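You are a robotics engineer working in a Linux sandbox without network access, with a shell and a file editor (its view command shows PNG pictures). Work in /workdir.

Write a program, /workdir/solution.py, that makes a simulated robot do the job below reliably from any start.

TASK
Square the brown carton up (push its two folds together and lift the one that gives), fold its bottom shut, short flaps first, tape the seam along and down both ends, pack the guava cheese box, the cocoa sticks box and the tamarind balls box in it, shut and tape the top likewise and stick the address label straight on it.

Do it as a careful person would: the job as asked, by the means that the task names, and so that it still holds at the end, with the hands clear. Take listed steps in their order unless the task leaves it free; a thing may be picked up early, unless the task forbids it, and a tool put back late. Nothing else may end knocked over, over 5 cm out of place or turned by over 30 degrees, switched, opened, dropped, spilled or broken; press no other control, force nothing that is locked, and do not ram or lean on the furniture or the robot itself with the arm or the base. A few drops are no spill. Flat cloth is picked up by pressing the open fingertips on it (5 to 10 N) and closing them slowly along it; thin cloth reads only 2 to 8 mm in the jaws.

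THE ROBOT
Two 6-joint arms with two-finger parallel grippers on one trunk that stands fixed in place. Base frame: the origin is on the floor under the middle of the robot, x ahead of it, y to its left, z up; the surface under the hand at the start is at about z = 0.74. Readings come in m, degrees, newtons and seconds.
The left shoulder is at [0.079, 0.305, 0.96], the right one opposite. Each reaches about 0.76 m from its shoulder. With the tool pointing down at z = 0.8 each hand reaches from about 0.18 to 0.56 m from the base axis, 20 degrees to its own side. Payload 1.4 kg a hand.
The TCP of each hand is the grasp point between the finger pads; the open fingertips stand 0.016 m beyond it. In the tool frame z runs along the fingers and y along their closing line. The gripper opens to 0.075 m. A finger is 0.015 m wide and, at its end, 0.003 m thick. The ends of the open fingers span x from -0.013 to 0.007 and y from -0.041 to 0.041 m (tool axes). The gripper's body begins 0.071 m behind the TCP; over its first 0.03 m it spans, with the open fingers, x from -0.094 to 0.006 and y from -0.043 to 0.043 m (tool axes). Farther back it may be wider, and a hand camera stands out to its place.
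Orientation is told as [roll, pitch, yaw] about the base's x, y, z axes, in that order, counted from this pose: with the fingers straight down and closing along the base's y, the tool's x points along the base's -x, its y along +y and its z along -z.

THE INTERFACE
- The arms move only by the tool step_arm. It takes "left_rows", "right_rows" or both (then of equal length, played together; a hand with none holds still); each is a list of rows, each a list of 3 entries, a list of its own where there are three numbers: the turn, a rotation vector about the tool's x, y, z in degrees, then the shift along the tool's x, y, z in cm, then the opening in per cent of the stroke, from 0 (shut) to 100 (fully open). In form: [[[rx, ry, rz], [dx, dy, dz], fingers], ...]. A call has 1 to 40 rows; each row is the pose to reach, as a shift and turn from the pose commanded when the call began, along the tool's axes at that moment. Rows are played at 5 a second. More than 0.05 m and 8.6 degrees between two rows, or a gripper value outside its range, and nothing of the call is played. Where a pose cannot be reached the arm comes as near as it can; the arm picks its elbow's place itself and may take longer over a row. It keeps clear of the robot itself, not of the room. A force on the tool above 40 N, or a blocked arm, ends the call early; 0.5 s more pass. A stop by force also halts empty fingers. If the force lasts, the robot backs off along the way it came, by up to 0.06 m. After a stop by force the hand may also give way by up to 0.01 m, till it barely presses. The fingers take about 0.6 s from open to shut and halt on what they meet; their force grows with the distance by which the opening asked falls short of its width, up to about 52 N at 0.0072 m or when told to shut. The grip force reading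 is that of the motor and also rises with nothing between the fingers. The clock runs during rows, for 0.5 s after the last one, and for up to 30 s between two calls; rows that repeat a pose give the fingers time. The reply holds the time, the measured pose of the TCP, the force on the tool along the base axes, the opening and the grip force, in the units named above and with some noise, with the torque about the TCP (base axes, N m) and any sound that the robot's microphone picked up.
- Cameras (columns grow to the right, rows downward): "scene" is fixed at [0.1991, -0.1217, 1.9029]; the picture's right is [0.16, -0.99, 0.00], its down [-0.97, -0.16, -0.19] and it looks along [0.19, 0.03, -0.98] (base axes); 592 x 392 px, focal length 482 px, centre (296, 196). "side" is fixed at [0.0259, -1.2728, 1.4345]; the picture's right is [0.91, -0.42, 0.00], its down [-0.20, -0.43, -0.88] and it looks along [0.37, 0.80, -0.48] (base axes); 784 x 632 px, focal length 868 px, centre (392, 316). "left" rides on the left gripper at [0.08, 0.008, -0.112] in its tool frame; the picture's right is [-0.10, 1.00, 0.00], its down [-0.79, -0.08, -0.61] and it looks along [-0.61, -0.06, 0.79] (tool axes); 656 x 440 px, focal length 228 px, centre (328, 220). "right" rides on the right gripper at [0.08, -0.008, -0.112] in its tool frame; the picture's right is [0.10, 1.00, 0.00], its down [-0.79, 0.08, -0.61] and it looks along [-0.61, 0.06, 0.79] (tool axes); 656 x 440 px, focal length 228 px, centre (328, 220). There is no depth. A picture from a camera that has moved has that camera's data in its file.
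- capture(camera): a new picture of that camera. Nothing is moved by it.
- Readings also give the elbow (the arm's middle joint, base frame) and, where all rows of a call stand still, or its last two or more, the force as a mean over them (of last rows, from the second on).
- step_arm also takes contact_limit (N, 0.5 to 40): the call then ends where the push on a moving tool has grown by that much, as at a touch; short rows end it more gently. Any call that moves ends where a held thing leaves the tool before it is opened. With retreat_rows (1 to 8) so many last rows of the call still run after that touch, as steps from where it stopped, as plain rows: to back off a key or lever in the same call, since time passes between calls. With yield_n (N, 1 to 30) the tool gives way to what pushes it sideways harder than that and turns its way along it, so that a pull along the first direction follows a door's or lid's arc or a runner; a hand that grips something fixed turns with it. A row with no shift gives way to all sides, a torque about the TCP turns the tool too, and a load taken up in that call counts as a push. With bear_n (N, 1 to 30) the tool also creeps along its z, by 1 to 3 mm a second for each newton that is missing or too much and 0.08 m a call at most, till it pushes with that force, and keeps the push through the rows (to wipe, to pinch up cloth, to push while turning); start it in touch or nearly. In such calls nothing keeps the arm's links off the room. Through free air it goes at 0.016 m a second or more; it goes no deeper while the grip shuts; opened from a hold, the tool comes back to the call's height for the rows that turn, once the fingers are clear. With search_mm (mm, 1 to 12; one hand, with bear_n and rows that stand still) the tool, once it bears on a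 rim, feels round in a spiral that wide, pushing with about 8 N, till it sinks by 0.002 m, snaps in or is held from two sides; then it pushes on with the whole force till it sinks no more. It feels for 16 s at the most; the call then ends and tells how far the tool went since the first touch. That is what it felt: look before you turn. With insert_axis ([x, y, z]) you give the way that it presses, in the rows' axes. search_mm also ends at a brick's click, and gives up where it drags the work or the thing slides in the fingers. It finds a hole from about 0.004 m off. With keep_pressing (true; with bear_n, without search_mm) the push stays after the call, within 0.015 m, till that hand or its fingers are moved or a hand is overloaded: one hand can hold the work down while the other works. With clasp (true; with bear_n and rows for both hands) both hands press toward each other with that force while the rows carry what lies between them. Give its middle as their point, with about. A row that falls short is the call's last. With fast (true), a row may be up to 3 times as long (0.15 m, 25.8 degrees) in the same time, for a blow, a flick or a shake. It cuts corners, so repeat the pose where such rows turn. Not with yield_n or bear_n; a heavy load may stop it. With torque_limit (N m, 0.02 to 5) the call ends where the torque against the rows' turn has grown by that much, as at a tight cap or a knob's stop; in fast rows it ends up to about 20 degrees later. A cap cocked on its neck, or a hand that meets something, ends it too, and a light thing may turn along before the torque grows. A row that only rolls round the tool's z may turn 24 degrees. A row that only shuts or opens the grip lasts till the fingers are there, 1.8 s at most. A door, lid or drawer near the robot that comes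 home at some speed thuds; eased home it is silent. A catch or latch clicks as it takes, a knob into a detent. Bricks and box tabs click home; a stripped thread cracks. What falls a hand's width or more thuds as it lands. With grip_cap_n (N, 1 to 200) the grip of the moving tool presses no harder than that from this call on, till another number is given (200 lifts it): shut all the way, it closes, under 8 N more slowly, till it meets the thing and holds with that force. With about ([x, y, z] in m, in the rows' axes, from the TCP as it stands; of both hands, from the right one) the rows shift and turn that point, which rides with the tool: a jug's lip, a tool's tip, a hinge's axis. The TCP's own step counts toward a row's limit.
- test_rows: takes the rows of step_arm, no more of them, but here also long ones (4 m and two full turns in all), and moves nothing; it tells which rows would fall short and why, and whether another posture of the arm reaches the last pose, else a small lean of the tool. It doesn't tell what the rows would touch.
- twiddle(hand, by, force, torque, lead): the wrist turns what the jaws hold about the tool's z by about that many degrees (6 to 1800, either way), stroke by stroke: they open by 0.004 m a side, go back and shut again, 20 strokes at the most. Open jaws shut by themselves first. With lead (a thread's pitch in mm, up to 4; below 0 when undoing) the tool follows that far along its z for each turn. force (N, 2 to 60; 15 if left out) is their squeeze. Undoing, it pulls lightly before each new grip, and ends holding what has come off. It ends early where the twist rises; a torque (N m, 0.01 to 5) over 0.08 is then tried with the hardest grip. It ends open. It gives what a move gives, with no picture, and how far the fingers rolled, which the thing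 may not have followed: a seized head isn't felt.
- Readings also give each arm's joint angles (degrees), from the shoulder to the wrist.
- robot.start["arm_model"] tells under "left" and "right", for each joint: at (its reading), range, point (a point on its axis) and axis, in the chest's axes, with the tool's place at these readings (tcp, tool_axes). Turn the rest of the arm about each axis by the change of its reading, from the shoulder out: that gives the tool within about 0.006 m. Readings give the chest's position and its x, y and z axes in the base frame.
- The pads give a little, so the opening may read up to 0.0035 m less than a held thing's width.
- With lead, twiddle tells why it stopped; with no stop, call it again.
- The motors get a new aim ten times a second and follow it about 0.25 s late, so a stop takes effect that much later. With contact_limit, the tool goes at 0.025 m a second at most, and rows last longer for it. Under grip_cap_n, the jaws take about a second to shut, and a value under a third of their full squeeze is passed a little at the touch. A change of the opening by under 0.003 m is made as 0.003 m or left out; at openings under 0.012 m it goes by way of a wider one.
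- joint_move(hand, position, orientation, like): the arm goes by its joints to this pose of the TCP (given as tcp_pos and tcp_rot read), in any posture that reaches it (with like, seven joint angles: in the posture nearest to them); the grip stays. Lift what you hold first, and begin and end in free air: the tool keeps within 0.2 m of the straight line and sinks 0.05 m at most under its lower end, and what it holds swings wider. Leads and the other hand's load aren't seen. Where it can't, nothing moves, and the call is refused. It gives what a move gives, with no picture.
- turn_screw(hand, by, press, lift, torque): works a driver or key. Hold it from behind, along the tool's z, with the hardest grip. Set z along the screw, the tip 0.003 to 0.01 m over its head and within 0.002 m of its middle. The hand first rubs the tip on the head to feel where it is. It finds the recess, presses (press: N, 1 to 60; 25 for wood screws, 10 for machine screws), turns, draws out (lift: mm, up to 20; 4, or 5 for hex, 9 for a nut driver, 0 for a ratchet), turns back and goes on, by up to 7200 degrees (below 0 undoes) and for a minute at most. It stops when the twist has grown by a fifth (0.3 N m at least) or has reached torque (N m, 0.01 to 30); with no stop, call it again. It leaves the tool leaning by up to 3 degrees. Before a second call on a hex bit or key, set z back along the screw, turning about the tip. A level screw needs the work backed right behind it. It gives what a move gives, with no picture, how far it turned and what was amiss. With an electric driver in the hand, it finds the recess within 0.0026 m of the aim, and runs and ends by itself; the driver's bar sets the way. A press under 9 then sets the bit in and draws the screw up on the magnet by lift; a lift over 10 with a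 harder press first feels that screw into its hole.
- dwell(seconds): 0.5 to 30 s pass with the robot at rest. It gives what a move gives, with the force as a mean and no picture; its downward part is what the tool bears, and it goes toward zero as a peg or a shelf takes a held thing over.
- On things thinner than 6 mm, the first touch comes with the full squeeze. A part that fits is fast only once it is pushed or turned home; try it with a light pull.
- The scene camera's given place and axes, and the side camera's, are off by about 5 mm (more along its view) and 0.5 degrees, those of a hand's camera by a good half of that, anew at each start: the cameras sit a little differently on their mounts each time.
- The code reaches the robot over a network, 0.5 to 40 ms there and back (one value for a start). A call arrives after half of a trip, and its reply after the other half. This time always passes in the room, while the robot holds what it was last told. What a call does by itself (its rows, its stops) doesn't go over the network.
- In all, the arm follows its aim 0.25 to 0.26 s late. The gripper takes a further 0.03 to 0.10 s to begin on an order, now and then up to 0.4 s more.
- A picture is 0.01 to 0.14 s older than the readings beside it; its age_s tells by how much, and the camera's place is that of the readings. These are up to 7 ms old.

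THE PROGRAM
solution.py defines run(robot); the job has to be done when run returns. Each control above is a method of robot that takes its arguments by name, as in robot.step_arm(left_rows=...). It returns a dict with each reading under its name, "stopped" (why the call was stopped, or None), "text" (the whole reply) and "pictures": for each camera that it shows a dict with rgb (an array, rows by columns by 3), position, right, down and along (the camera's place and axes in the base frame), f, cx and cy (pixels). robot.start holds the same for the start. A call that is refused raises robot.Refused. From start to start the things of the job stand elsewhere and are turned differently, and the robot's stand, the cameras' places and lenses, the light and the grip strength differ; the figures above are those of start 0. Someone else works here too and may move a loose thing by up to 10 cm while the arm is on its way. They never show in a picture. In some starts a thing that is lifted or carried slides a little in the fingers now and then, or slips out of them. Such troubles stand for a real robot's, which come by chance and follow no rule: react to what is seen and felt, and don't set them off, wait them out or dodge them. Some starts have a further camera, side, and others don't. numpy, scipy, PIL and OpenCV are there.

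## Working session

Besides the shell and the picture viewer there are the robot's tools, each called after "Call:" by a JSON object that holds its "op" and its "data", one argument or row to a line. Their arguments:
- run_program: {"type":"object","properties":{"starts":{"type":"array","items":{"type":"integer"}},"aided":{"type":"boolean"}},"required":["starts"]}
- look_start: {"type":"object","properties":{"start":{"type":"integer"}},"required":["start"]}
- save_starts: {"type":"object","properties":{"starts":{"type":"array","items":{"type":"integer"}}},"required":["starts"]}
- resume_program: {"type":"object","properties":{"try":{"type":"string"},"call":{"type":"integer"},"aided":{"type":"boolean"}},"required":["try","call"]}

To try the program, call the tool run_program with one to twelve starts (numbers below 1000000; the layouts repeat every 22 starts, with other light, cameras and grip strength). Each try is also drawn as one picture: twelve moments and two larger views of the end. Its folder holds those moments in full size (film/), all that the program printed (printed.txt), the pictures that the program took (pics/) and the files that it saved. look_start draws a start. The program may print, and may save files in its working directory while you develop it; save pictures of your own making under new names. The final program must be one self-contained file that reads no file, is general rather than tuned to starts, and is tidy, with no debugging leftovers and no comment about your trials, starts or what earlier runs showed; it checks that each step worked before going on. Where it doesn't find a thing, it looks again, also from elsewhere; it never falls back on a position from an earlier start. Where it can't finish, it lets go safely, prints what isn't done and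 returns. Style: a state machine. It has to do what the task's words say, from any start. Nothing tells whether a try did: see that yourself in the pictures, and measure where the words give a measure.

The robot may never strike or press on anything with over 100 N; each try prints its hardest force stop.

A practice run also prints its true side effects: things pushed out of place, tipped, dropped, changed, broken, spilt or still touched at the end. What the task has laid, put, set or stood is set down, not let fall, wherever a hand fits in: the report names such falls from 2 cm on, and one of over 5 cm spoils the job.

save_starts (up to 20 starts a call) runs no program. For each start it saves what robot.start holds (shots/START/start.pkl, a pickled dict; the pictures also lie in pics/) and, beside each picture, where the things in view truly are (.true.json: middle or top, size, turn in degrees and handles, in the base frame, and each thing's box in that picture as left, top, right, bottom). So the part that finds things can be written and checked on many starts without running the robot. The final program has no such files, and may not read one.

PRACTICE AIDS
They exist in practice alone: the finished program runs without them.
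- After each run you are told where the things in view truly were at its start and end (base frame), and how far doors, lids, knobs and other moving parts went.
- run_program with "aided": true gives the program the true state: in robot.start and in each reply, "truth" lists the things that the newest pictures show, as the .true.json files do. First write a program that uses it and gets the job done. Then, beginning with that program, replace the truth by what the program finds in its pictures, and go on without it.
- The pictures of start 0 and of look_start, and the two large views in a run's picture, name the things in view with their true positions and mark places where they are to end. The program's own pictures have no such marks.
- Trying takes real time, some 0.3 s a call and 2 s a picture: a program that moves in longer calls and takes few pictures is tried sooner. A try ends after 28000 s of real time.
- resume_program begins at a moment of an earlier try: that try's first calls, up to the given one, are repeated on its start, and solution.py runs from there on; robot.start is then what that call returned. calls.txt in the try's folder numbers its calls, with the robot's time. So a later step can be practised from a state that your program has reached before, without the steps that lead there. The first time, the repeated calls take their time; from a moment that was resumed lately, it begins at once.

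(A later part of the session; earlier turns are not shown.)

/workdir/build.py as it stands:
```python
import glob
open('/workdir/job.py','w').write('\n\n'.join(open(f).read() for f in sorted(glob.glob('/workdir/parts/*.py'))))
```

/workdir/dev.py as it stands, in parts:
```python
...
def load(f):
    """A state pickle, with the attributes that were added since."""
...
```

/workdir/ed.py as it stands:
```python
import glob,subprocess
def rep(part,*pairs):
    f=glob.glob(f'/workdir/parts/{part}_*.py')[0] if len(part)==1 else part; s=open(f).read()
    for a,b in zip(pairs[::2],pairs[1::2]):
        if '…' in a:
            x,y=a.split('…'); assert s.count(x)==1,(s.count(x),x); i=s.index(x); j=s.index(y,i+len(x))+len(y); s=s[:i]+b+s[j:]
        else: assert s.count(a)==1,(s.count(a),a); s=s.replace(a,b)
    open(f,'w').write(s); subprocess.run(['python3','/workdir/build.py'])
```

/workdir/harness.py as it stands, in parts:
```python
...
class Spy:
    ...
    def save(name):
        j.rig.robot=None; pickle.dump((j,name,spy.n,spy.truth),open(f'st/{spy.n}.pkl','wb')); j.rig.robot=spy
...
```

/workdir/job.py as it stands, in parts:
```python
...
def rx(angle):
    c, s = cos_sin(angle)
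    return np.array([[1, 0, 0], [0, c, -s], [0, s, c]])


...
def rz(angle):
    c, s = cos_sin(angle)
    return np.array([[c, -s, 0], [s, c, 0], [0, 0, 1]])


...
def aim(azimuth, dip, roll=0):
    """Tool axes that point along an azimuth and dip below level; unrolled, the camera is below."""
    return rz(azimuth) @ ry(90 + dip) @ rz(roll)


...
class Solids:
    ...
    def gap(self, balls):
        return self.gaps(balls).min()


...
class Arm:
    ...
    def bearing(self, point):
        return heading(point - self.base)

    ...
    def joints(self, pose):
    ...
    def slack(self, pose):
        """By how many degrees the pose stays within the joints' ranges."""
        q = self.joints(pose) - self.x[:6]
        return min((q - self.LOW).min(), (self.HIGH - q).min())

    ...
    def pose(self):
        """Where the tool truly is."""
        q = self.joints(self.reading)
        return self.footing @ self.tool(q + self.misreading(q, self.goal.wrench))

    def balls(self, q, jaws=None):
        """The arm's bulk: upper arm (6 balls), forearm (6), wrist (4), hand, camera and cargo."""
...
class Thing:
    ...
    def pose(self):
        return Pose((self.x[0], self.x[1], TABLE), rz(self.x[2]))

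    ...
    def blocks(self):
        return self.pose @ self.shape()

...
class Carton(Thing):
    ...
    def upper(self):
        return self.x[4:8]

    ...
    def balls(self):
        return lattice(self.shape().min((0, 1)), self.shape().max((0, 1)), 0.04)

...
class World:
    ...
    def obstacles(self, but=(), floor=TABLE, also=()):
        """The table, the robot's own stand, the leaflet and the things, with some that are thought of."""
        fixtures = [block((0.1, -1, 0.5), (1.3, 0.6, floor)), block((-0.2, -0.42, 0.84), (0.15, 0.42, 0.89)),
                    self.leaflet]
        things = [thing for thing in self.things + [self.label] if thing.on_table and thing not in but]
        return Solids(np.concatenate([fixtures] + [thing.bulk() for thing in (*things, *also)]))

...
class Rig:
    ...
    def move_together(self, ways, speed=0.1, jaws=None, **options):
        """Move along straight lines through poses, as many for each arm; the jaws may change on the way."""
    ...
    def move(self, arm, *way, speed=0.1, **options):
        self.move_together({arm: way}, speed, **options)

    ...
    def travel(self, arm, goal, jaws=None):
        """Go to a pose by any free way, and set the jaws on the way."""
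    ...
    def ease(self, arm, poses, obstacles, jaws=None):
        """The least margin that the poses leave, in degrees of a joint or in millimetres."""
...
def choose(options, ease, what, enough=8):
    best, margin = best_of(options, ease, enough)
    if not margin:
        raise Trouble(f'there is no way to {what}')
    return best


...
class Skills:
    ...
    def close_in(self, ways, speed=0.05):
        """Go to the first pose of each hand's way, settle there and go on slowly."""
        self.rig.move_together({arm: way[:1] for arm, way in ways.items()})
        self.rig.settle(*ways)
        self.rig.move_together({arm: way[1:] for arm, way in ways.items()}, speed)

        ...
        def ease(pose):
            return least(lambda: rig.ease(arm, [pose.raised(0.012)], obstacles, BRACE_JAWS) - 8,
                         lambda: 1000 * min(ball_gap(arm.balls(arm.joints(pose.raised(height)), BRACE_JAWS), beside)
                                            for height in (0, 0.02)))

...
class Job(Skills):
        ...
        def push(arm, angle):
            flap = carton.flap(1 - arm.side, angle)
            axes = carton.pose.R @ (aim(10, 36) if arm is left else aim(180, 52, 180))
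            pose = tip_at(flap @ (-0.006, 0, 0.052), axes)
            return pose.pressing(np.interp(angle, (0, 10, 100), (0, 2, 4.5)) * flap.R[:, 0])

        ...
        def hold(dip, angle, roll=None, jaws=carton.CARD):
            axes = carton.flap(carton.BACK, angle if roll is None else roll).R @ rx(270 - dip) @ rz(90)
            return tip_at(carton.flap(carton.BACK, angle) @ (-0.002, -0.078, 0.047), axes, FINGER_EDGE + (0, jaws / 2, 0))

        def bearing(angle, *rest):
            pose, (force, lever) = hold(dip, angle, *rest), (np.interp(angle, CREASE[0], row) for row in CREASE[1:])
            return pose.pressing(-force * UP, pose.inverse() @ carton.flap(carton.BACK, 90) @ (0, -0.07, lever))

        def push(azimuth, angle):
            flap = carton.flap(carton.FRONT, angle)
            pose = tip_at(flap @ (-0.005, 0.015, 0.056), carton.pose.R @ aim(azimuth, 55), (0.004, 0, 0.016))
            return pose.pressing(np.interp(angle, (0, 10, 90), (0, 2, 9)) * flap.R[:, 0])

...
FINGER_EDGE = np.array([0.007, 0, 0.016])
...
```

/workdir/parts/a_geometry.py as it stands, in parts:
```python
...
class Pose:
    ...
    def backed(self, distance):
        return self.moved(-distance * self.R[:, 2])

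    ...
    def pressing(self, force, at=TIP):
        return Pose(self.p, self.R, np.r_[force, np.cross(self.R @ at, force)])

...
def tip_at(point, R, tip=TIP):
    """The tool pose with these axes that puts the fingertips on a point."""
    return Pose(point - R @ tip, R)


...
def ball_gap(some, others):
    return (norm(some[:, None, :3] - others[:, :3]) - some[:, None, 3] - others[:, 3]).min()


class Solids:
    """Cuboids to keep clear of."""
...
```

View /workdir/tmp/a.png

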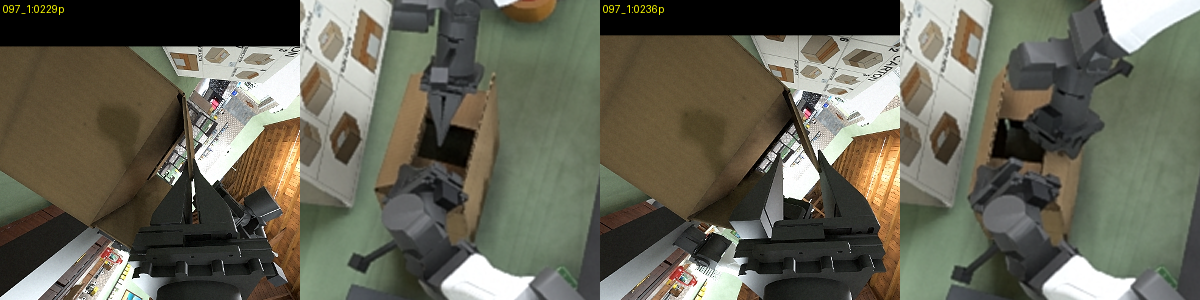

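```bash
cd /workdir && python3 - <<'E'
from ed import rep
rep('h','''        A push slides the carton unless the other hand holds it. So the left hand takes the far flap
        by its end and turns it halfway, the right pushes the near one down, and the left opens
        and bears down on both.
''','''        A push slides the carton unless the other hand holds it. So the left hand takes the far flap
        by its end, turns it halfway and then bears down on it, while the right pushes the near one.
''','''        self.close_in({right: [push(azimuth, angle) for angle in np.linspace(-15, 92, 10)]}, 0.04)
…for angle in (75, 60, 45)],
''','''        self.close_in({right: [push(azimuth, angle) for angle in (-15, 0, 5)]}, 0.04)
        left.jaws = carton.CARD
        rig.move(left, bearing(52, 48, FLAP_JAWS / 2), bearing(58, 40, FLAP_JAWS), speed=0.02, jaws=FLAP_JAWS)
        rig.move(left, *[bearing(angle, roll, FLAP_JAWS) for angle, roll in np.linspace((64, 32), (92, 0), 4)], speed=0.04)
        rig.move(left, hold(dip, 92, 0, 0.012).pressing(-15 * UP), speed=0.02, jaws=0.012)
        rig.move(right, *[push(azimuth, angle) for angle in np.linspace(12, 92, 8)], speed=0.04)
        rig.move_together({left: [hold(dip, angle, 0, 0.012) for angle in (75, 60, 45)],
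''')
E
STEP="fold_long_flaps:4" CAMS="left scene" ./R 096_start1 192 "" "tape the bottom"
```

```text
/workdir/runs/096_start1/st/192.pkl
```

Call:
{"op": "resume_program", "data": {
  "try": "096_start1",
  "call": 192,
  "aided": true
}}

```text
start 1: the program ran to its end; ended at 436 s after 80 calls; force stops 0; side effects: none; picture: runs/098_start1/film.png
truly, at the start (base frame, m): brown carton middle [0.296, -0.156, 0.742], turned -109.0 degrees; guava cheese box middle [0.278, 0.185, 0.756], turned 98.0 degrees; brown carton inside top [0.254, -0.142, 0.813], turned -109.0 degrees; cocoa sticks box middle [0.362, 0.065, 0.758], turned 5.0 degrees; tamarind balls box middle [0.2, 0.041, 0.759], turned -131.0 degrees; address label middle [0.421, 0.176, 0.815], turned -94.0 degrees; brown carton left wall middle [0.307, -0.123, 0.748], turned to 2.0 degrees (shut 90.0, open 0.0); brown carton left top flap middle [0.386, -0.149, 0.748], turned to 0.0 degrees (shut 90.0, open 0.0); brown carton left bottom flap middle [0.229, -0.096, 0.748], turned to 0.0 degrees (shut 90.0, open 0.0); brown carton front top flap middle [0.378, -0.183, 0.742], turned to 0.0 degrees (shut 90.0, open 0.0); brown carton front bottom flap middle [0.214, -0.128, 0.742], turned to 0.0 degrees (shut 90.0, open 0.0); brown carton back wall middle [0.252, -0.289, 0.751], turned to 178.0 degrees (shut 90.0, open 0.0); brown carton back top flap middle [0.334, -0.316, 0.751], turned to 0.0 degrees (shut 90.0, open 0.0); brown carton back bottom flap middle [0.17, -0.261, 0.751], turned to 0.0 degrees (shut 90.0, open 0.0); brown carton right wall middle [0.241, -0.322, 0.744], turned to 2.0 degrees (shut 90.0, open 0.0); brown carton right top flap middle [0.319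, -0.348, 0.744], turned to -0.0 degrees (shut 90.0, open 0.0)
truly, at the end (base frame, m): brown carton middle [0.319, 0.025, 0.921], turned -57.0 degrees; guava cheese box middle [0.278, 0.185, 0.756], turned 98.0 degrees; cocoa sticks box middle [0.34, 0.301, 0.758], turned -60.0 degrees; tamarind balls box middle [0.197, 0.038, 0.759], turned -133.0 degrees; address label middle [0.421, 0.176, 0.815], turned -94.0 degrees; red tape gun middle [0.337, -0.551, 0.769], turned 28.0 degrees
truly, parts that move: brown carton left wall turns from 90 (shut) to 0 (open) degrees: 2 at the start, 2 to 91.6 on the way, 89.7 at the end; brown carton left top flap turns from 90 (shut) to 0 (open) degrees: 0 at the start, 0 to 2.5 on the way, 1.3 at the end; brown carton left bottom flap turns from 90 (shut) to 0 (open) degrees: 0 at the start, 0 to 96.2 on the way, 57 at the end; brown carton front top flap turns from 90 (shut) to 0 (open) degrees: 0 at the start, -1.3 to 6.3 on the way, -0.4 at the end; brown carton front bottom flap turns from 90 (shut) to 0 (open) degrees: 0 at the start, 0 to 21.9 on the way, 4.9 at the end; brown carton back wall turns from 90 (shut) to 0 (open) degrees: 178 at the start, 88.4 to 178 on the way, 90.3 at the end; brown carton back top flap turns from 90 (shut) to 0 (open) degrees: 0 at the start, -3 to 5.5 on the way, 2.1 at the end; brown carton back bottom flap turns from 90 (shut) to 0 (open) degrees: 0 at the start, -0.5 to 48 on the way, 4.4 at the end
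```

```bash
cd /workdir && N=12 ./G | sed 's/fold_long_flaps//'
```

```text
== runs/098_start1
 [236] peek :1941/4 [.414 -.112 .862] -85.0 w87.7 b 83 6 88 33 top 0 4 _ -3 l err [29 2 3] F [2 1 10] r err [-7 -2 -2] F [-6 -2 -2]
 [237] stopped in row 7 (left hand): the held thing left the tool; the commanded pose is now the measured one
 [239] peek :1942/1 [.414 -.115 .862] -85.0 w91.6 b 95 1 74 17 top 0 1 _ 1 l err [-2 3 -6] F [0 -1 2] r err [-15 -3 -4] F [-1 1 0]
 [242] peek :1943/4 [.444 -.121 .862] -71.0 w89.6 b 95 12 74 10 top 0 0 _ 4 l err [7 7 -6] F [3 1 0] r err [-23 -10 -10] F [-10 -4 3]
 [245] peek :1943/8 [.455 -.119 .862] -66.0 w87.5 b 96 22 76 2 top 0 -1 _ 6 l err [12 10 -6] F [5 2 1] r err [-41 -9 -11] F [-7 -4 20]
 [248] peek :1944/3 [.422 -.112 .885] -74.0 w87.8 b 86 15 72 -0 top 0 -1 _ -1 l err [23 16 -19] F [-1 4 -5] r err [-39 -5 -11] F [-4 -3 1]
 [251] peek :1946/1 [.402 -.079 .938] -76.0 w87.5 b 86 9 57 1 top 0 -1 _ -1 l err [13 12 -20] F [-2 0 -5] r err [-24 -0 -8] F [-4 1 -2]
 [259] brown LOST .04 [.409 -.115] -90.3 | [.321 -.012 .895] -58.0 w90.0 b 57 5 54 5 top 2 -0 -0 _
 [268] brown LOST .03 [.409 -.115] -90.3 | None None w_ b _ _ _ _ top _ _ _ _
 TROUBLE: the brown carton is not to be seen ['fold_flaps:1882', 'look_over:2101', 'find:1214']
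 [272] peek trouble None -57.0 w_ b _ _ _ _ top _ _ _ _ l err [-1 2 -0] F [2 1 3] r err [-2 4 -3] F [-5 3 -6]
[272] t=434 end, real 141 cpu 11
```

```bash
cd /workdir && python3 - <<'E'
from ed import rep
rep('h','''        by its end, turns it halfway and then bears down on it, while the right pushes the near one.
''','''        by its end and turns it halfway, the right pushes the near one down, and the left opens
        and bears down on both.
''','''        self.close_in({right: [push(azimuth, angle) for angle in (-15, 0, 5)]}, 0.04)
…for angle in (75, 60, 45)],
''','''        self.close_in({right: [push(azimuth, -15), push(azimuth, 0)]}, 0.04)
        rig.move(right, *[push(azimuth, angle) for angle in np.linspace(10, 92, 9)], speed=0.04)
        left.jaws = carton.CARD
        rig.move(left, bearing(52, 48, FLAP_JAWS / 2), bearing(58, 40, FLAP_JAWS), speed=0.02, jaws=FLAP_JAWS)
        rig.move(left, *[bearing(angle, roll, FLAP_JAWS) for angle, roll in np.linspace((64, 32), (92, 0), 4)], speed=0.04)
        rig.move_together({left: [hold(dip, angle, 0, FLAP_JAWS) for angle in (75, 60, 45)],
''')
E
STEP="fold_long_flaps:1" CAMS="left scene" ./R 096_start1 192 "" "tape the bottom"
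```

```text
/workdir/runs/096_start1/st/192.pkl
```

Call:
{"op": "resume_program", "data": {
  "try": "096_start1",
  "call": 192,
  "aided": true
}}

```text
start 1: the program ran to its end; ended at 421 s after 123 calls; force stops 0; side effects: none; picture: runs/099_start1/film.png
truly, at the start (base frame, m): brown carton middle [0.296, -0.156, 0.742], turned -109.0 degrees; guava cheese box middle [0.278, 0.185, 0.756], turned 98.0 degrees; brown carton inside top [0.254, -0.142, 0.813], turned -109.0 degrees; cocoa sticks box middle [0.362, 0.065, 0.758], turned 5.0 degrees; tamarind balls box middle [0.2, 0.041, 0.759], turned -131.0 degrees; address label middle [0.421, 0.176, 0.815], turned -94.0 degrees; brown carton left wall middle [0.307, -0.123, 0.748], turned to 2.0 degrees (shut 90.0, open 0.0); brown carton left top flap middle [0.386, -0.149, 0.748], turned to 0.0 degrees (shut 90.0, open 0.0); brown carton left bottom flap middle [0.229, -0.096, 0.748], turned to 0.0 degrees (shut 90.0, open 0.0); brown carton front top flap middle [0.378, -0.183, 0.742], turned to 0.0 degrees (shut 90.0, open 0.0); brown carton front bottom flap middle [0.214, -0.128, 0.742], turned to 0.0 degrees (shut 90.0, open 0.0); brown carton back wall middle [0.252, -0.289, 0.751], turned to 178.0 degrees (shut 90.0, open 0.0); brown carton back top flap middle [0.334, -0.316, 0.751], turned to 0.0 degrees (shut 90.0, open 0.0); brown carton back bottom flap middle [0.17, -0.261, 0.751], turned to 0.0 degrees (shut 90.0, open 0.0); brown carton right wall middle [0.241, -0.322, 0.744], turned to 2.0 degrees (shut 90.0, open 0.0); brown carton right top flap middle [0.319, -0.348, 0.744], turned to -0.0 degrees (shut 90.0, open 0.0)
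truly, at the end (base frame, m): brown carton middle [0.411, -0.129, 0.861], turned -73.0 degrees; guava cheese box middle [0.278, 0.185, 0.756], turned 98.0 degrees; brown carton inside top [0.48, -0.107, 0.906], turned -73.0 degrees; cocoa sticks box middle [0.34, 0.301, 0.758], turned -60.0 degrees; tamarind balls box middle [0.2, 0.041, 0.759], turned -131.0 degrees; address label middle [0.421, 0.176, 0.815], turned -94.0 degrees; brown carton front bottom flap middle [0.418, -0.127, 0.947], turned to 11.1 degrees (shut 90.0, open 0.0); brown carton left bottom flap middle [0.458, -0.042, 0.912], turned to 84.3 degrees (shut 90.0, open 0.0); brown carton left wall middle [0.449, -0.008, 0.861], turned to 88.0 degrees (shut 90.0, open 0.0); brown carton back bottom flap middle [0.526, -0.098, 0.938], turned to 44.6 degrees (shut 90.0, open 0.0); brown carton right bottom flap middle [0.503, -0.177, 0.909], turned to 88.0 degrees (shut 90.0, open 0.0); brown carton right wall middle [0.512, -0.212, 0.861], turned to 88.0 degrees (shut 90.0, open 0.0); brown carton back wall middle [0.55, -0.09, 0.861], turned to 92.0 degrees (shut 90.0, open 0.0); brown carton left top flap middle [0.449, -0.008, 0.779], turned to 0.0 degrees (shut 90.0, open 0.0); brown carton front top flap middle [0.411, -0.129, 0.775], turned to -1.2 degrees (shut 90.0, open 0.0); label feeder middle [0.459, 0.174, 0.777], turned -94.0 degrees
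truly, parts that move: brown carton left wall turns from 90 (shut) to 0 (open) degrees: 2 at the start, 2 to 89.1 on the way, 88 at the end; brown carton left top flap turns from 90 (shut) to 0 (open) degrees: 0 at the start, 0 to 0 on the way, 0 at the end; brown carton left bottom flap turns from 90 (shut) to 0 (open) degrees: 0 at the start, 0 to 94.7 on the way, 84.3 at the end; brown carton front top flap turns from 90 (shut) to 0 (open) degrees: 0 at the start, -4.9 to 2.6 on the way, -1.2 at the end; brown carton front bottom flap turns from 90 (shut) to 0 (open) degrees: 0 at the start, 0 to 25 on the way, 11.1 at the end; brown carton back wall turns from 90 (shut) to 0 (open) degrees: 178 at the start, 90.9 to 178 on the way, 92 at the end; brown carton back top flap turns from 90 (shut) to 0 (open) degrees: 0 at the start, 0 to 9.8 on the way, 1.6 at the end; brown carton back bottom flap turns from 90 (shut) to 0 (open) degrees: 0 at the start, -0.7 to 90.3 on the way, 44.6 at the end
```

```bash
cd /workdir && N=24 ./G | sed -E 's/peek fold_long_flaps//; s/top [^l]*//'
```

```text
== runs/099_start1
 [244] :1935/2 [.42 -.115 .862] -90.0 w87.2 b 82 0 88 39 l err [1 -2 2] F [-1 2 10] r err [-2 1 -2] F [0 0 -3]
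 [247] :1936/1 [.421 -.115 .862] -90.0 w87.2 b 84 0 89 48 l err [2 -2 2] F [2 0 8] r err [-2 1 -2] F [0 -1 -3]
 [254] :1940/1 [.422 -.116 .862] -90.0 w87.5 b 84 5 88 48 l err [2 -2 1] F [0 0 8] r err [-3 -1 -2] F [2 1 3]
 [257] :1940/2 [.426 -.116 .862] -89.0 w87.7 b 85 8 88 48 l err [4 -1 1] F [0 -1 7] r err [-5 -1 -1] F [-9 -2 -3]
 [260] :1940/3 [.429 -.115 .862] -88.0 w88.0 b 85 12 88 49 l err [5 0 1] F [3 -2 8] r err [-8 -2 -2] F [-8 -1 1]
 [263] :1940/4 [.433 -.114 .862] -87.0 w88.1 b 85 14 88 49 l err [8 2 1] F [3 -1 8] r err [-12 -1 -3] F [-10 -4 1]
 [266] :1940/5 [.437 -.113 .862] -86.0 w88.1 b 85 15 88 49 l err [10 4 1] F [3 -2 7] r err [-18 -1 -6] F [-11 -1 2]
 [269] :1940/6 [.438 -.112 .862] -86.0 w88.2 b 85 16 88 50 l err [11 4 0] F [4 -2 6] r err [-25 -3 -7] F [-9 0 6]
 [272] :1940/7 [.44 -.112 .861] -86.0 w88.3 b 85 19 88 50 l err [12 5 0] F [5 -2 6] r err [-29 -3 -8] F [-9 -1 8]
 [275] :1940/8 [.44 -.111 .861] -86.0 w88.4 b 86 21 88 50 l err [12 5 0] F [4 -1 6] r err [-35 -5 -10] F [-6 0 10]
 [278] :1940/9 [.441 -.111 .861] -86.0 w88.6 b 86 24 88 50 l err [12 6 -0] F [5 -1 5] r err [-38 -5 -10] F [-4 -2 15]
 [281] :1942/1 [.44 -.11 .861] -85.0 w88.6 b 86 24 86 27 l err [25 8 19] F [10 6 14] r err [-39 -5 -10] F [-7 -1 15]
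 [284] :1942/2 [.438 -.11 .861] -85.0 w88.6 b 86 25 86 27 l err [31 10 17] F [11 5 13] r err [-42 -5 -10] F [-10 -2 15]
 [287] :1943/1 [.438 -.108 .862] -84.0 w89.0 b 85 25 86 34 l err [30 11 9] F [9 -0 12] r err [-42 -5 -10] F [-9 -1 15]
 [290] :1943/2 [.44 -.108 .862] -83.0 w89.1 b 86 24 88 52 l err [30 10 3] F [4 2 10] r err [-39 -5 -10] F [-9 -2 14]
 [293] :1943/3 [.443 -.107 .862] -83.0 w89.1 b 88 24 89 74 l err [28 8 -1] F [0 6 11] r err [-37 -5 -10] F [-7 -1 12]
 [296] :1943/4 [.451 -.107 .861] -83.0 w88.4 b 90 21 90 90 l err [11 1 -2] F [-2 0 10] r err [-29 -4 -10] F [-5 1 9]
 [299] :1944/1 [.481 -.11 .862] -72.0 w87.3 b 87 11 89 65 l err [5 -1 1] F [6 -2 1] r err [-3 -1 -3] F [-0 -0 -3]
 [302] :1944/2 [.48 -.11 .862] -73.0 w88.0 b 84 11 88 45 l err [3 -0 -1] F [-2 -0 -2] r err [0 1 -1] F [0 -0 -2]
 [305] :1944/3 [.48 -.11 .862] -73.0 w88.0 b 84 11 88 45 l err [4 -0 1] F [-6 2 -1] r err [1 0 -0] F [4 1 -0]
 [308] :1946/1 [.48 -.11 .862] -73.0 w88.0 b 84 11 88 45 l err [3 -0 -3] F [0 -2 -2] r err [-0 -1 -2] F [-1 1 -2]
 [315] brown .74 [.471 -.107] -73.4 | [.481 -.11 .861] -73.0 w88.0 b 84 11 88 45 
 shape .77 [.471 -.108] -73 86 88 43 86 43 -2 -3 -1 3
[315] t=421 end, real 148 cpu 10
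```

```bash
cd /workdir && cat > _t.py <<'E'
from dev import *
for f in ('096_start1/st/192','096_start5/st/479'):
    j,*_=load(f'/workdir/runs/{f}.pkl'); carton=j.carton; left=j.left; right=j.right
    def hold(dip, angle, roll=None, jaws=carton.CARD):
        axes = carton.flap(carton.BACK, angle if roll is None else roll).R @ rx(270 - dip) @ rz(90)
        return tip_at(carton.flap(carton.BACK, angle) @ (-0.002, -0.078, 0.047), axes, FINGER_EDGE + (0, jaws / 2, 0))
    def push(azimuth, angle):
        flap = carton.flap(carton.FRONT, angle)
        return tip_at(flap @ (-0.005, 0.015, 0.056), carton.pose.R @ aim(azimuth, 55), (0.004, 0, 0.016))
    carton.upper[::2]=88
    for dip in (25,18,32):
        for a in (48,55,62,68,74):
            q=left.joints(hold(dip,a)); B=left.balls(q,0.0036); out=[]
            for n in (10,20,30,40,50,60,75):
                carton.upper[1]=n; bl=carton.blocks(); out.append(round(1e3*Solids(bl[[4]]).gap(B)))
            print(dip,a,'slack',round(left.slack(hold(dip,a))),'rim',round(1e3*Solids(bl[[0,1,3,9]]).gap(B)),'room',round(j.rig.ease(left,[hold(dip,a)],j.world.obstacles([carton]),0.004)),'near',out,'right',round(1e3*ball_gap(B,right.balls(right.joints(push(150,30)),0))))
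E
python3 _t.py
```

```text
25 48 slack 47 rim 31 room 45 near [8, 3, 3, 0, 0, 5, 14] right 41
25 55 slack 42 rim 25 room 40 near [-2, -8, -3, -13, -11, -3, 5] right 49
25 62 slack 34 rim 17 room 32 near [-6, -8, -2, -11, -7, -10, -3] right 54
25 68 slack 25 rim 10 room 23 near [-8, -8, -4, -13, -13, -11, -6] right 61
25 74 slack 16 rim 2 room 14 near [-8, -8, -7, -12, -9, -13, -12] right 67
18 48 slack 43 rim 31 room 41 near [12, 8, 5, 0, 2, 5, 13] right 54
18 55 slack 37 rim 25 room 35 near [-2, 3, 1, -10, -4, -4, 5] right 62
18 62 slack 29 rim 16 room 27 near [1, 2, 2, -7, -10, -7, -1] right 67
18 68 slack 21 rim 9 room 19 near [-2, 2, 1, -10, -10, -7, -3] right 74
18 74 slack 14 rim 3 room 12 near [1, 2, 2, -8, -8, -10, -8] right 75
32 48 slack 48 rim 31 room 46 near [1, 4, 0, 1, 1, 3, 16] right 30
32 55 slack 43 rim 25 room 41 near [-7, -8, -6, -10, -12, -7, 7] right 35
32 62 slack 38 rim 19 room 36 near [-11, -7, -5, -13, -10, -8, -2] right 41
32 68 slack 29 rim 10 room 27 near [-14, -8, -6, -10, -10, -14, -9] right 49
32 74 slack 19 rim 1 room 17 near [-13, -9, -5, -13, -12, -11, -10] right 56
25 48 slack 41 rim 31 room 39 near [12, 8, 4, 1, 4, 9, 18] right 49
25 55 slack 31 rim 25 room 29 near [0, 2, -2, -8, -2, 1, 11] right 58
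25 62 slack 21 rim 19 room 19 near [3, 2, -1, -8, -5, -8, 3] right 63
25 68 slack 13 rim 12 room 11 near [0, 2, -2, -8, -8, -4, -2] right 70
25 74 slack 5 rim 5 room 3 near [2, 2, -1, -8, -6, -8, -7] right 76
18 48 slack 35 rim 31 room 24 near [17, 16, 9, 5, 8, 11, 19] right 62
18 55 slack 26 rim 25 room 24 near [7, 13, 6, 0, 2, 3, 12] right 69
18 62 slack 18 rim 19 room 16 near [8, 12, 7, 0, 0, -7, 5] right 77
18 68 slack 10 rim 12 room 8 near [6, 12, 6, 0, 0, -3, 0] right 83
18 74 slack 4 rim 5 room 2 near [8, 12, 6, 0, 0, -5, -8] right 84
32 48 slack 46 rim 31 room 44 near [7, 4, 2, 1, 1, 7, 18] right 37
32 55 slack 36 rim 25 room 34 near [-6, -8, -6, -10, -8, 1, 10] right 45
32 62 slack 25 rim 19 room 23 near [-9, -7, -4, -13, -8, -8, 2] right 50
32 68 slack 16 rim 12 room 14 near [-9, -8, -6, -10, -10, -8, -4] right 58
32 74 slack 6 rim 4 room 4 near [-9, -8, -5, -13, -10, -11, -8] right 65
```

```bash
cd /workdir && ls runs/099_start1/pics | grep png | sed -n '30,40p' | tr '\n' ' '; ./M 099_1:247,257,269; python3 -c "
from PIL import Image
im=Image.open('tmp/a.png'); out=Image.new('RGB',(1500,500))
for i in range(3): out.paste(im.crop((600*i+370,110,600*i+520,260)).resize((500,500),Image.BICUBIC),(500*i,0))
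out.save('tmp/a.png')"
```

```text
290_scene.png 292_left.png 293_scene.png 295_left.png 296_scene.png 298_left.png 299_scene.png 301_left.png 302_scene.png 304_left.png 305_scene.png 
```

View /workdir/tmp/a.png

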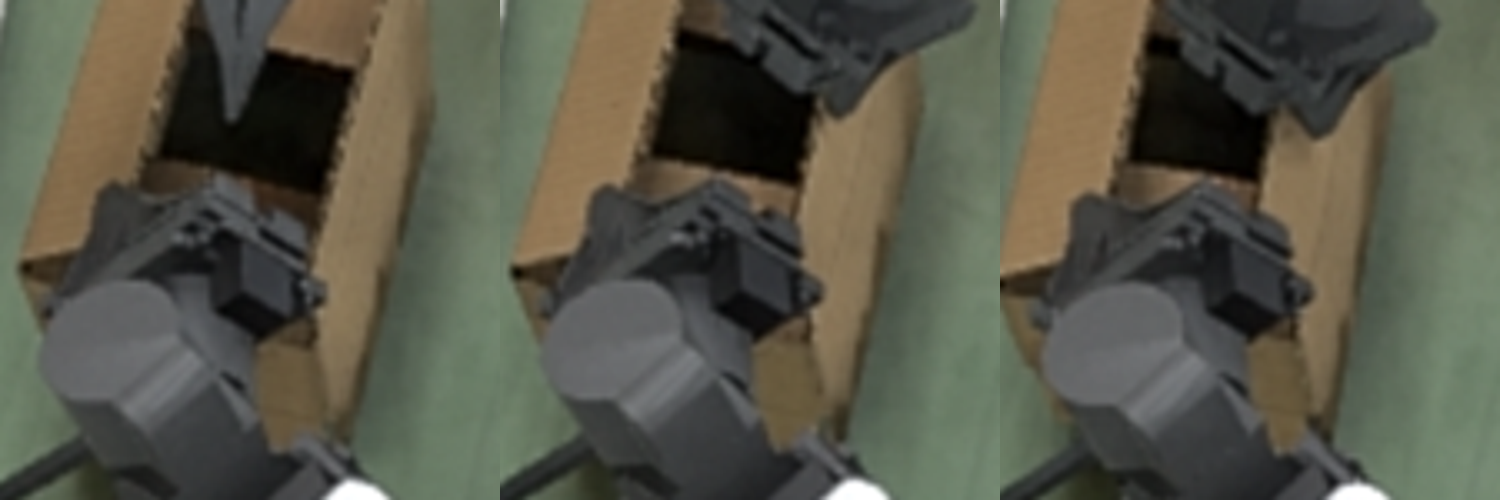

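```bash
cd /workdir && cat > _t.py <<'E'
from dev import *
for f in ('096_start1/st/192','096_start5/st/479'):
    j,*_=load(f'/workdir/runs/{f}.pkl'); carton=j.carton; left=j.left; right=j.right
    def hold(dip, angle, y, h):
        axes = carton.flap(carton.BACK, angle).R @ rx(270 - dip) @ rz(90)
        return tip_at(carton.flap(carton.BACK, angle) @ (-0.002, y, h), axes, FINGER_EDGE + (0, 0.0018, 0))
    carton.upper[::2]=88
    for dip,y,h in ((18,-.085,.047),(12,-.082,.047),(6,-.08,.047),(0,-.08,.047)):
        for a in (55,62,68):
            P=hold(dip,a,y,h); q=left.joints(P); B=left.balls(q,0.0036); out=[]
            for n in (10,20,30,40,50,60,75):
                carton.upper[1]=n; bl=carton.blocks(); out.append(round(1e3*Solids(bl[[4]]).gap(B)))
            print(dip,a,'slack',round(left.slack(P)),q[3:].round(),'rim',round(1e3*Solids(bl[[0,1,3,9]]).gap(B)),'near',out,'s0',round(left.slack(hold(dip,0,y,h))))
E
python3 _t.py
```

```text
18 55 slack 37 [-49. -43.  66.] rim 25 near [4, 10, 4, -3, -1, 2, 10] s0 25
18 62 slack 29 [-58. -41.  70.] rim 19 near [6, 9, 5, -2, -3, -7, 4] s0 25
18 68 slack 21 [-66. -40.  75.] rim 12 near [4, 9, 4, -3, -3, -3, 0] s0 25
12 55 slack 31 [-55. -50.  64.] rim 24 near [10, 14, 9, 1, 0, 3, 10] s0 22
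12 62 slack 24 [-62. -49.  69.] rim 17 near [11, 15, 10, 3, 0, -5, 6] s0 22
12 68 slack 18 [-69. -48.  73.] rim 11 near [10, 14, 9, 1, 0, -2, -1] s0 22
6 55 slack 24 [-62. -57.  61.] rim 23 near [19, 20, 15, 6, 3, 4, 11] s0 19
6 62 slack 19 [-68. -57.  66.] rim 16 near [19, 20, 16, 8, 4, -2, 4] s0 19
6 68 slack 15 [-72. -56.  71.] rim 10 near [19, 20, 15, 6, 4, 0, -3] s0 19
0 55 slack 15 [-72. -64.  55.] rim 21 near [29, 29, 22, 14, 9, 6, 12] s0 17
0 62 slack 12 [-74. -64.  62.] rim 14 near [29, 29, 23, 16, 10, 1, 3] s0 17
0 68 slack 10 [-77. -64.  68.] rim 8 near [29, 29, 22, 14, 9, 3, -5] s0 17
18 55 slack 26 [-62. -47.  67.] rim 25 near [13, 18, 11, 7, 6, 3, 14] s0 26
18 62 slack 17 [-71. -45.  72.] rim 19 near [14, 18, 12, 7, 5, -3, 7] s0 26
18 68 slack 10 [-78. -44.  75.] rim 13 near [13, 19, 11, 7, 4, -1, 1] s0 26
12 55 slack 21 [-67. -54.  65.] rim 25 near [20, 23, 16, 10, 8, 5, 14] s0 22
12 62 slack 14 [-74. -53.  70.] rim 18 near [21, 24, 17, 11, 8, -2, 7] s0 22
12 68 slack 8 [-80. -52.  74.] rim 11 near [20, 23, 16, 10, 7, 1, 1] s0 22
6 55 slack 15 [-73. -61.  61.] rim 23 near [29, 29, 22, 15, 11, 7, 15] s0 19
6 62 slack 10 [-78. -61.  67.] rim 16 near [29, 30, 23, 17, 11, 2, 6] s0 19
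6 68 slack 6 [-82. -60.  72.] rim 10 near [29, 30, 22, 15, 10, 3, 1] s0 19
0 55 slack 7 [-81. -68.  55.] rim 21 near [39, 38, 29, 22, 15, 10, 15] s0 17
0 62 slack 4 [-84. -68.  62.] rim 15 near [39, 37, 30, 24, 15, 6, 7] s0 17
0 68 slack 2 [-86. -68.  68.] rim 9 near [39, 37, 29, 22, 15, 8, 3] s0 17
```

```bash
cd /workdir && python3 - <<'E'
from ed import rep
rep('h','''        def hold(dip, angle, roll=None, jaws=carton.CARD):…FINGER_EDGE + (0, jaws / 2, 0))
''','''        def hold(dip, angle, lag=0, jaws=carton.CARD):
            axes = carton.flap(carton.BACK, angle - lag).R @ rx(270 - dip - lag / 6) @ rz(90)
            return tip_at(carton.flap(carton.BACK, angle) @ (-0.002, -0.08, 0.047), axes, FINGER_EDGE + (0, jaws / 2, 0))
''','''        dip = choose((25, 32, 18, 38), lambda dip: rig.ease(left, [hold(dip, 0), hold(dip, 48), hold(dip, 90, 0, FLAP_JAWS)],
                                                            obstacles, FLAP_JAWS), 'take the far flap')
''','''        dip = choose(range(8, 39, 5), lambda dip: rig.ease(left, [hold(dip, 0).backed(0.055), hold(dip, 0), hold(dip, 60),
                                                                  hold(dip, 90, 90, FLAP_JAWS)], obstacles, FLAP_JAWS),
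                     'take the far flap', 5)
''','''        rig.move(left, bearing(48), speed=0.04)
        carton.upper[carton.BACK] = 48
''','''        rig.move(left, bearing(50), bearing(60), speed=0.04)
        carton.upper[carton.BACK] = 60
''','''        self.close_in({right: [push(azimuth, -15), push(azimuth, 0)]}, 0.04)
…for angle in (75, 60, 45)],
''','''        self.close_in({right: [push(azimuth, angle) for angle in (-15, 0, 10, 20, 30)]}, 0.03)
        rig.move_together({left: [bearing(max(90 - angle, 48)) for angle in range(38, 93, 9)],
                           right: [push(azimuth, angle) for angle in range(38, 93, 9)]}, 0.04)
        left.jaws = carton.CARD
        rig.move(left, bearing(52, 4, FLAP_JAWS / 2), bearing(58, 18, FLAP_JAWS), speed=0.02, jaws=FLAP_JAWS)
        rig.move(left, *[bearing(angle, lag, FLAP_JAWS) for angle, lag in np.linspace((64, 32), (92, 92), 4)], speed=0.04)
        rig.move_together({left: [hold(dip, angle, angle, FLAP_JAWS) for angle in (75, 60, 45)],
''')
E
STEP="fold_long_flaps:2" CAMS="scene" ./R 096_start1 192 "" "tape the bottom"
```

```text
/workdir/runs/096_start1/st/192.pkl
```

Call:
{"op": "resume_program", "data": {
  "try": "096_start1",
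  "call": 192,
  "aided": true
}}

```text
start 1: the program ran to its end; ended at 408 s after 65 calls; force stops 0; side effects: none; picture: runs/100_start1/film.png
truly, at the start (base frame, m): brown carton middle [0.296, -0.156, 0.742], turned -109.0 degrees; guava cheese box middle [0.278, 0.185, 0.756], turned 98.0 degrees; brown carton inside top [0.254, -0.142, 0.813], turned -109.0 degrees; cocoa sticks box middle [0.362, 0.065, 0.758], turned 5.0 degrees; tamarind balls box middle [0.2, 0.041, 0.759], turned -131.0 degrees; address label middle [0.421, 0.176, 0.815], turned -94.0 degrees; brown carton left wall middle [0.307, -0.123, 0.748], turned to 2.0 degrees (shut 90.0, open 0.0); brown carton left top flap middle [0.386, -0.149, 0.748], turned to 0.0 degrees (shut 90.0, open 0.0); brown carton left bottom flap middle [0.229, -0.096, 0.748], turned to 0.0 degrees (shut 90.0, open 0.0); brown carton front top flap middle [0.378, -0.183, 0.742], turned to 0.0 degrees (shut 90.0, open 0.0); brown carton front bottom flap middle [0.214, -0.128, 0.742], turned to 0.0 degrees (shut 90.0, open 0.0); brown carton back wall middle [0.252, -0.289, 0.751], turned to 178.0 degrees (shut 90.0, open 0.0); brown carton back top flap middle [0.334, -0.316, 0.751], turned to 0.0 degrees (shut 90.0, open 0.0); brown carton back bottom flap middle [0.17, -0.261, 0.751], turned to 0.0 degrees (shut 90.0, open 0.0); brown carton right wall middle [0.241, -0.322, 0.744], turned to 2.0 degrees (shut 90.0, open 0.0); brown carton right top flap middle [0.319, -0.348, 0.744], turned to -0.0 degrees (shut 90.0, open 0.0)
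truly, at the end (base frame, m): brown carton middle [0.419, -0.13, 0.861], turned -73.0 degrees; guava cheese box middle [0.278, 0.185, 0.756], turned 98.0 degrees; brown carton inside top [0.488, -0.109, 0.906], turned -73.0 degrees; cocoa sticks box middle [0.34, 0.301, 0.758], turned -60.0 degrees; tamarind balls box middle [0.2, 0.041, 0.759], turned -131.0 degrees; address label middle [0.421, 0.176, 0.815], turned -94.0 degrees; brown carton front bottom flap middle [0.424, -0.128, 0.947], turned to 8.7 degrees (shut 90.0, open 0.0); brown carton left bottom flap middle [0.467, -0.043, 0.912], turned to 84.2 degrees (shut 90.0, open 0.0); brown carton left wall middle [0.458, -0.009, 0.861], turned to 87.9 degrees (shut 90.0, open 0.0); brown carton back bottom flap middle [0.534, -0.1, 0.937], turned to 45.1 degrees (shut 90.0, open 0.0); brown carton right bottom flap middle [0.51, -0.179, 0.909], turned to 88.2 degrees (shut 90.0, open 0.0); brown carton right wall middle [0.519, -0.214, 0.861], turned to 87.9 degrees (shut 90.0, open 0.0); brown carton back wall middle [0.558, -0.093, 0.861], turned to 92.1 degrees (shut 90.0, open 0.0); brown carton left top flap middle [0.458, -0.009, 0.779], turned to -0.0 degrees (shut 90.0, open 0.0); brown carton front top flap middle [0.418, -0.13, 0.775], turned to -1.4 degrees (shut 90.0, open 0.0); label feeder middle [0.459, 0.174, 0.777], turned -94.0 degrees
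truly, parts that move: brown carton left wall turns from 90 (shut) to 0 (open) degrees: 2 at the start, 2 to 88.8 on the way, 87.9 at the end; brown carton left top flap turns from 90 (shut) to 0 (open) degrees: 0 at the start, 0 to 0 on the way, -0 at the end; brown carton left bottom flap turns from 90 (shut) to 0 (open) degrees: 0 at the start, 0 to 93.5 on the way, 84.2 at the end; brown carton front top flap turns from 90 (shut) to 0 (open) degrees: 0 at the start, -2 to 1.7 on the way, -1.4 at the end; brown carton front bottom flap turns from 90 (shut) to 0 (open) degrees: 0 at the start, 0 to 22 on the way, 8.7 at the end; brown carton back wall turns from 90 (shut) to 0 (open) degrees: 178 at the start, 91.2 to 178 on the way, 92.1 at the end; brown carton back top flap turns from 90 (shut) to 0 (open) degrees: 0 at the start, 0 to 14.2 on the way, 1.6 at the end; brown carton back bottom flap turns from 90 (shut) to 0 (open) degrees: 0 at the start, 0 to 90.3 on the way, 45.1 at the end
```

```bash
cd /workdir && N=15 ./G | sed -E 's/peek fold_long_flaps//; s/top [^l]*//'
```

```text
== runs/100_start1
 [224] :1936/2 [.42 -.115 .862] -91.0 w87.8 b 83 0 88 40 l err [0 0 1] F [-0 2 8] r err [-0 2 -1] F [-1 1 -3]
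 [226] :1937/2 [.421 -.115 .862] -91.0 w87.2 b 86 0 89 61 l err [0 0 0] F [1 2 10] r err [-0 2 -1] F [0 -0 -3]
 [232] :1941/2 [.441 -.114 .862] -86.0 w87.9 b 85 11 88 52 l err [13 4 -0] F [2 -3 6] r err [-13 -2 -4] F [-8 0 3]
 [234] :1941/4 [.445 -.113 .861] -85.0 w88.0 b 85 14 88 51 l err [15 5 -1] F [2 -2 6] r err [-21 -4 -6] F [-7 0 8]
 [236] :1941/6 [.446 -.113 .861] -85.0 w88.3 b 86 19 88 51 l err [16 5 -1] F [2 -1 5] r err [-30 -6 -9] F [-7 -1 10]
 [238] :1941/7 [.446 -.113 .861] -85.0 w88.4 b 86 22 88 51 l err [16 5 -1] F [3 -2 4] r err [-33 -6 -10] F [-9 -4 10]
 [240] :1944/2 [.449 -.112 .861] -84.0 w87.8 b 91 21 89 61 l err [17 6 -2] F [7 -1 8] r err [-30 -5 -10] F [-7 -1 11]
 [242] :1945/2 [.449 -.112 .861] -84.0 w87.8 b 89 21 89 73 l err [18 5 -1] F [8 0 6] r err [-30 -5 -10] F [-7 0 11]
 [244] :1945/4 [.454 -.113 .861] -84.0 w88.8 b 90 20 90 90 l err [12 4 -3] F [2 5 10] r err [-26 -8 -10] F [-4 -2 9]
 [246] :1946/2 [.488 -.112 .862] -73.0 w87.9 b 84 9 88 45 l err [3 1 -3] F [6 -3 -2] r err [0 -0 -2] F [1 0 -2]
 [248] :1946/3 [.488 -.112 .862] -73.0 w87.9 b 84 9 88 45 l err [3 1 -1] F [-1 -0 1] r err [-1 1 -0] F [2 -1 -3]
 [250] :1948/1 [.488 -.112 .862] -73.0 w87.9 b 84 9 88 45 l err [3 1 -2] F [0 -1 -2] r err [-1 0 -1] F [-0 1 -2]
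 [257] brown .72 [.478 -.11] -73.9 | [.489 -.112 .861] -73.0 w87.9 b 84 9 88 45 
 shape .77 [.479 -.111] -74 87 88 43 87 44 -2 -3 -2 3
[257] t=408 end, real 99 cpu 7
```

```bash
cd /workdir && python3 - <<'E'
from ed import rep
rep('h','''        by its end and turns it halfway, the right pushes the near one down, and the left opens
        and bears down on both.
''','''        by its end, turns it most of the way, opens and bears down on it; the right then pushes the near one.
''','''        rig.move(left, bearing(50), bearing(60), speed=0.04)
…for angle in (75, 60, 45)],
''','''        rig.move(left, bearing(50), bearing(60), speed=0.04)
        left.jaws = carton.CARD
        rig.move(left, bearing(62, 4, FLAP_JAWS / 2), bearing(66, 22, FLAP_JAWS), speed=0.02, jaws=FLAP_JAWS)
        rig.move(left, *[bearing(angle, lag, FLAP_JAWS) for angle, lag in np.linspace((72, 40), (92, 92), 4)], speed=0.04)
        rig.move(left, hold(dip, 92, 92, 0.012).pressing(-14 * UP), speed=0.02, jaws=0.012)
        carton.upper[carton.BACK] = 90
        rig.travel(right, push(azimuth, -30))
        self.close_in({right: [push(azimuth, -15), push(azimuth, 0)]}, 0.04)
        rig.move(right, *[push(azimuth, angle) for angle in np.linspace(10, 92, 9)], speed=0.04)
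        rig.move_together({left: [hold(dip, angle, angle, 0.012) for angle in (75, 60, 45)],
''')
E
STEP="fold_long_flaps:2" CAMS="scene" ./R 096_start1 192 "" "tape the bottom"
```

```text
/workdir/runs/096_start1/st/192.pkl
```

Call:
{"op": "resume_program", "data": {
  "try": "096_start1",
  "call": 192,
  "aided": true
}}

```text
start 1: the program ran to its end; ended at 414 s after 72 calls; force stops 0; side effects: none; picture: runs/101_start1/film.png
truly, at the start (base frame, m): brown carton middle [0.296, -0.156, 0.742], turned -109.0 degrees; guava cheese box middle [0.278, 0.185, 0.756], turned 98.0 degrees; brown carton inside top [0.254, -0.142, 0.813], turned -109.0 degrees; cocoa sticks box middle [0.362, 0.065, 0.758], turned 5.0 degrees; tamarind balls box middle [0.2, 0.041, 0.759], turned -131.0 degrees; address label middle [0.421, 0.176, 0.815], turned -94.0 degrees; brown carton left wall middle [0.307, -0.123, 0.748], turned to 2.0 degrees (shut 90.0, open 0.0); brown carton left top flap middle [0.386, -0.149, 0.748], turned to 0.0 degrees (shut 90.0, open 0.0); brown carton left bottom flap middle [0.229, -0.096, 0.748], turned to 0.0 degrees (shut 90.0, open 0.0); brown carton front top flap middle [0.378, -0.183, 0.742], turned to 0.0 degrees (shut 90.0, open 0.0); brown carton front bottom flap middle [0.214, -0.128, 0.742], turned to 0.0 degrees (shut 90.0, open 0.0); brown carton back wall middle [0.252, -0.289, 0.751], turned to 178.0 degrees (shut 90.0, open 0.0); brown carton back top flap middle [0.334, -0.316, 0.751], turned to 0.0 degrees (shut 90.0, open 0.0); brown carton back bottom flap middle [0.17, -0.261, 0.751], turned to 0.0 degrees (shut 90.0, open 0.0); brown carton right wall middle [0.241, -0.322, 0.744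], turned to 2.0 degrees (shut 90.0, open 0.0); brown carton right top flap middle [0.319, -0.348, 0.744], turned to -0.0 degrees (shut 90.0, open 0.0)
truly, at the end (base frame, m): brown carton middle [0.388, -0.141, 0.861], turned -71.0 degrees; guava cheese box middle [0.278, 0.185, 0.756], turned 98.0 degrees; brown carton inside top [0.456, -0.118, 0.906], turned -71.0 degrees; cocoa sticks box middle [0.34, 0.301, 0.758], turned -60.0 degrees; tamarind balls box middle [0.2, 0.041, 0.759], turned -131.0 degrees; address label middle [0.421, 0.176, 0.815], turned -94.0 degrees; brown carton front bottom flap middle [0.391, -0.14, 0.948], turned to 5.4 degrees (shut 90.0, open 0.0); brown carton left bottom flap middle [0.432, -0.048, 0.92], turned to 71.1 degrees (shut 90.0, open 0.0); brown carton left wall middle [0.42, -0.016, 0.861], turned to 90.2 degrees (shut 90.0, open 0.0); brown carton right bottom flap middle [0.48, -0.188, 0.925], turned to 62.6 degrees (shut 90.0, open 0.0); brown carton back bottom flap middle [0.519, -0.095, 0.947], turned to 6.7 degrees (shut 90.0, open 0.0); brown carton right wall middle [0.491, -0.218, 0.861], turned to 90.2 degrees (shut 90.0, open 0.0); brown carton back wall middle [0.523, -0.093, 0.861], turned to 89.8 degrees (shut 90.0, open 0.0); brown carton left top flap middle [0.42, -0.016, 0.779], turned to -0.0 degrees (shut 90.0, open 0.0); brown carton front top flap middle [0.387, -0.141, 0.775], turned to -0.5 degrees (shut 90.0, open 0.0); brown carton back top flap middle [0.521, -0.094, 0.775], turned to 4.2 degrees (shut 90.0, open 0.0)
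truly, parts that move: brown carton left wall turns from 90 (shut) to 0 (open) degrees: 2 at the start, 2 to 91.2 on the way, 90.2 at the end; brown carton left top flap turns from 90 (shut) to 0 (open) degrees: 0 at the start, 0 to 0 on the way, -0 at the end; brown carton left bottom flap turns from 90 (shut) to 0 (open) degrees: 0 at the start, 0 to 119.5 on the way, 71.1 at the end; brown carton front top flap turns from 90 (shut) to 0 (open) degrees: 0 at the start, -3.9 to 9.5 on the way, -0.5 at the end; brown carton front bottom flap turns from 90 (shut) to 0 (open) degrees: 0 at the start, 0 to 18 on the way, 5.4 at the end; brown carton back wall turns from 90 (shut) to 0 (open) degrees: 178 at the start, 88.8 to 178 on the way, 89.8 at the end; brown carton back top flap turns from 90 (shut) to 0 (open) degrees: 0 at the start, -6.2 to 16.9 on the way, 4.2 at the end; brown carton back bottom flap turns from 90 (shut) to 0 (open) degrees: 0 at the start, -1 to 60.7 on the way, 6.7 at the end
```

```bash
cd /workdir && N=17 ./G | sed -E 's/peek fold_long_flaps//'
```

```text
== runs/101_start1
 [228] :1938/2 [.412 -.115 .861] -91.0 w87.4 b 90 0 88 45 top 0 8 _ -3 l err [11 1 6] F [4 1 10] r err [-1 1 -1] F [1 -0 -0]
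 [230] :1939/2 [.405 -.114 .861] -90.0 w87.5 b 89 0 88 45 top 0 9 _ -3 l err [16 2 3] F [4 -1 12] r err [-1 1 -1] F [1 -0 -2]
 [232] :1939/4 [.405 -.114 .861] -90.0 w87.5 b 83 0 88 43 top 0 10 _ -3 l err [24 1 4] F [2 1 11] r err [-1 1 -1] F [1 -1 -2]
 [234] :1940/1 [.384 -.118 .862] -88.0 w89.6 b 87 0 78 12 top 0 2 _ -6 l err [11 4 -3] F [-2 3 14] r err [-1 1 -1] F [1 -1 -0]
 [240] :1944/2 [.431 -.124 .868] -68.0 w87.7 b 117 14 70 2 top 0 1 _ 2 l err [26 12 -13] F [4 2 8] r err [-8 -10 -4] F [-10 -3 3]
 [242] :1944/4 [.448 -.123 .869] -63.0 w86.9 b 119 17 70 -0 top 0 1 _ 6 l err [34 15 -14] F [5 3 9] r err [-12 -15 -7] F [-14 -8 1]
 [244] :1944/6 [.455 -.121 .866] -61.0 w86.9 b 119 17 70 -0 top 0 1 _ 11 l err [38 16 -15] F [8 2 8] r err [-23 -21 -12] F [-13 -6 4]
 [246] :1944/8 [.463 -.117 .865] -59.0 w86.7 b 119 18 70 -1 top 0 -2 _ 15 l err [43 20 -16] F [9 3 7] r err [-27 -20 -9] F [-14 -9 16]
 [248] :1944/9 [.467 -.115 .864] -58.0 w86.7 b 120 18 71 -1 top 0 -4 _ 17 l err [45 22 -17] F [10 4 8] r err [-27 -18 -8] F [-11 -9 20]
 [250] :1945/2 [.462 -.118 .888] -61.0 w86.9 b 116 17 71 -1 top 0 -2 _ 4 l err [39 19 -17] F [10 5 -6] r err [-22 -17 -11] F [-9 -7 -0]
 [251] stopped in row 3 (left hand): the held thing left the tool; the commanded pose is now the measured one
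 [252] :1945/3 [.456 -.119 .862] -71.0 w90.2 b 73 5 63 7 top -0 -0 _ 4 l err [0 0 0] F [1 -0 -0] r err [0 0 0] F [-0 -1 0]
 [253] stopped in row 1 (left hand): the held thing left the tool; the commanded pose is now the measured one
 [255] :1947/1 [.456 -.117 .862] -71.0 w90.2 b 71 5 63 7 top -0 -0 _ 4 l err [3 0 -0] F [0 -1 -3] r err [13 -2 2] F [0 2 -2]
 [264] brown .41 [.446 -.11] -73.1 | [.456 -.117 .862] -71.0 w90.2 b 71 5 63 7 top -0 -0 _ 4
 shape .55 [.445 -.117] -71 90 88 43 88 43 -4 -1 -1 3
[264] t=414 end, real 105 cpu 7
```

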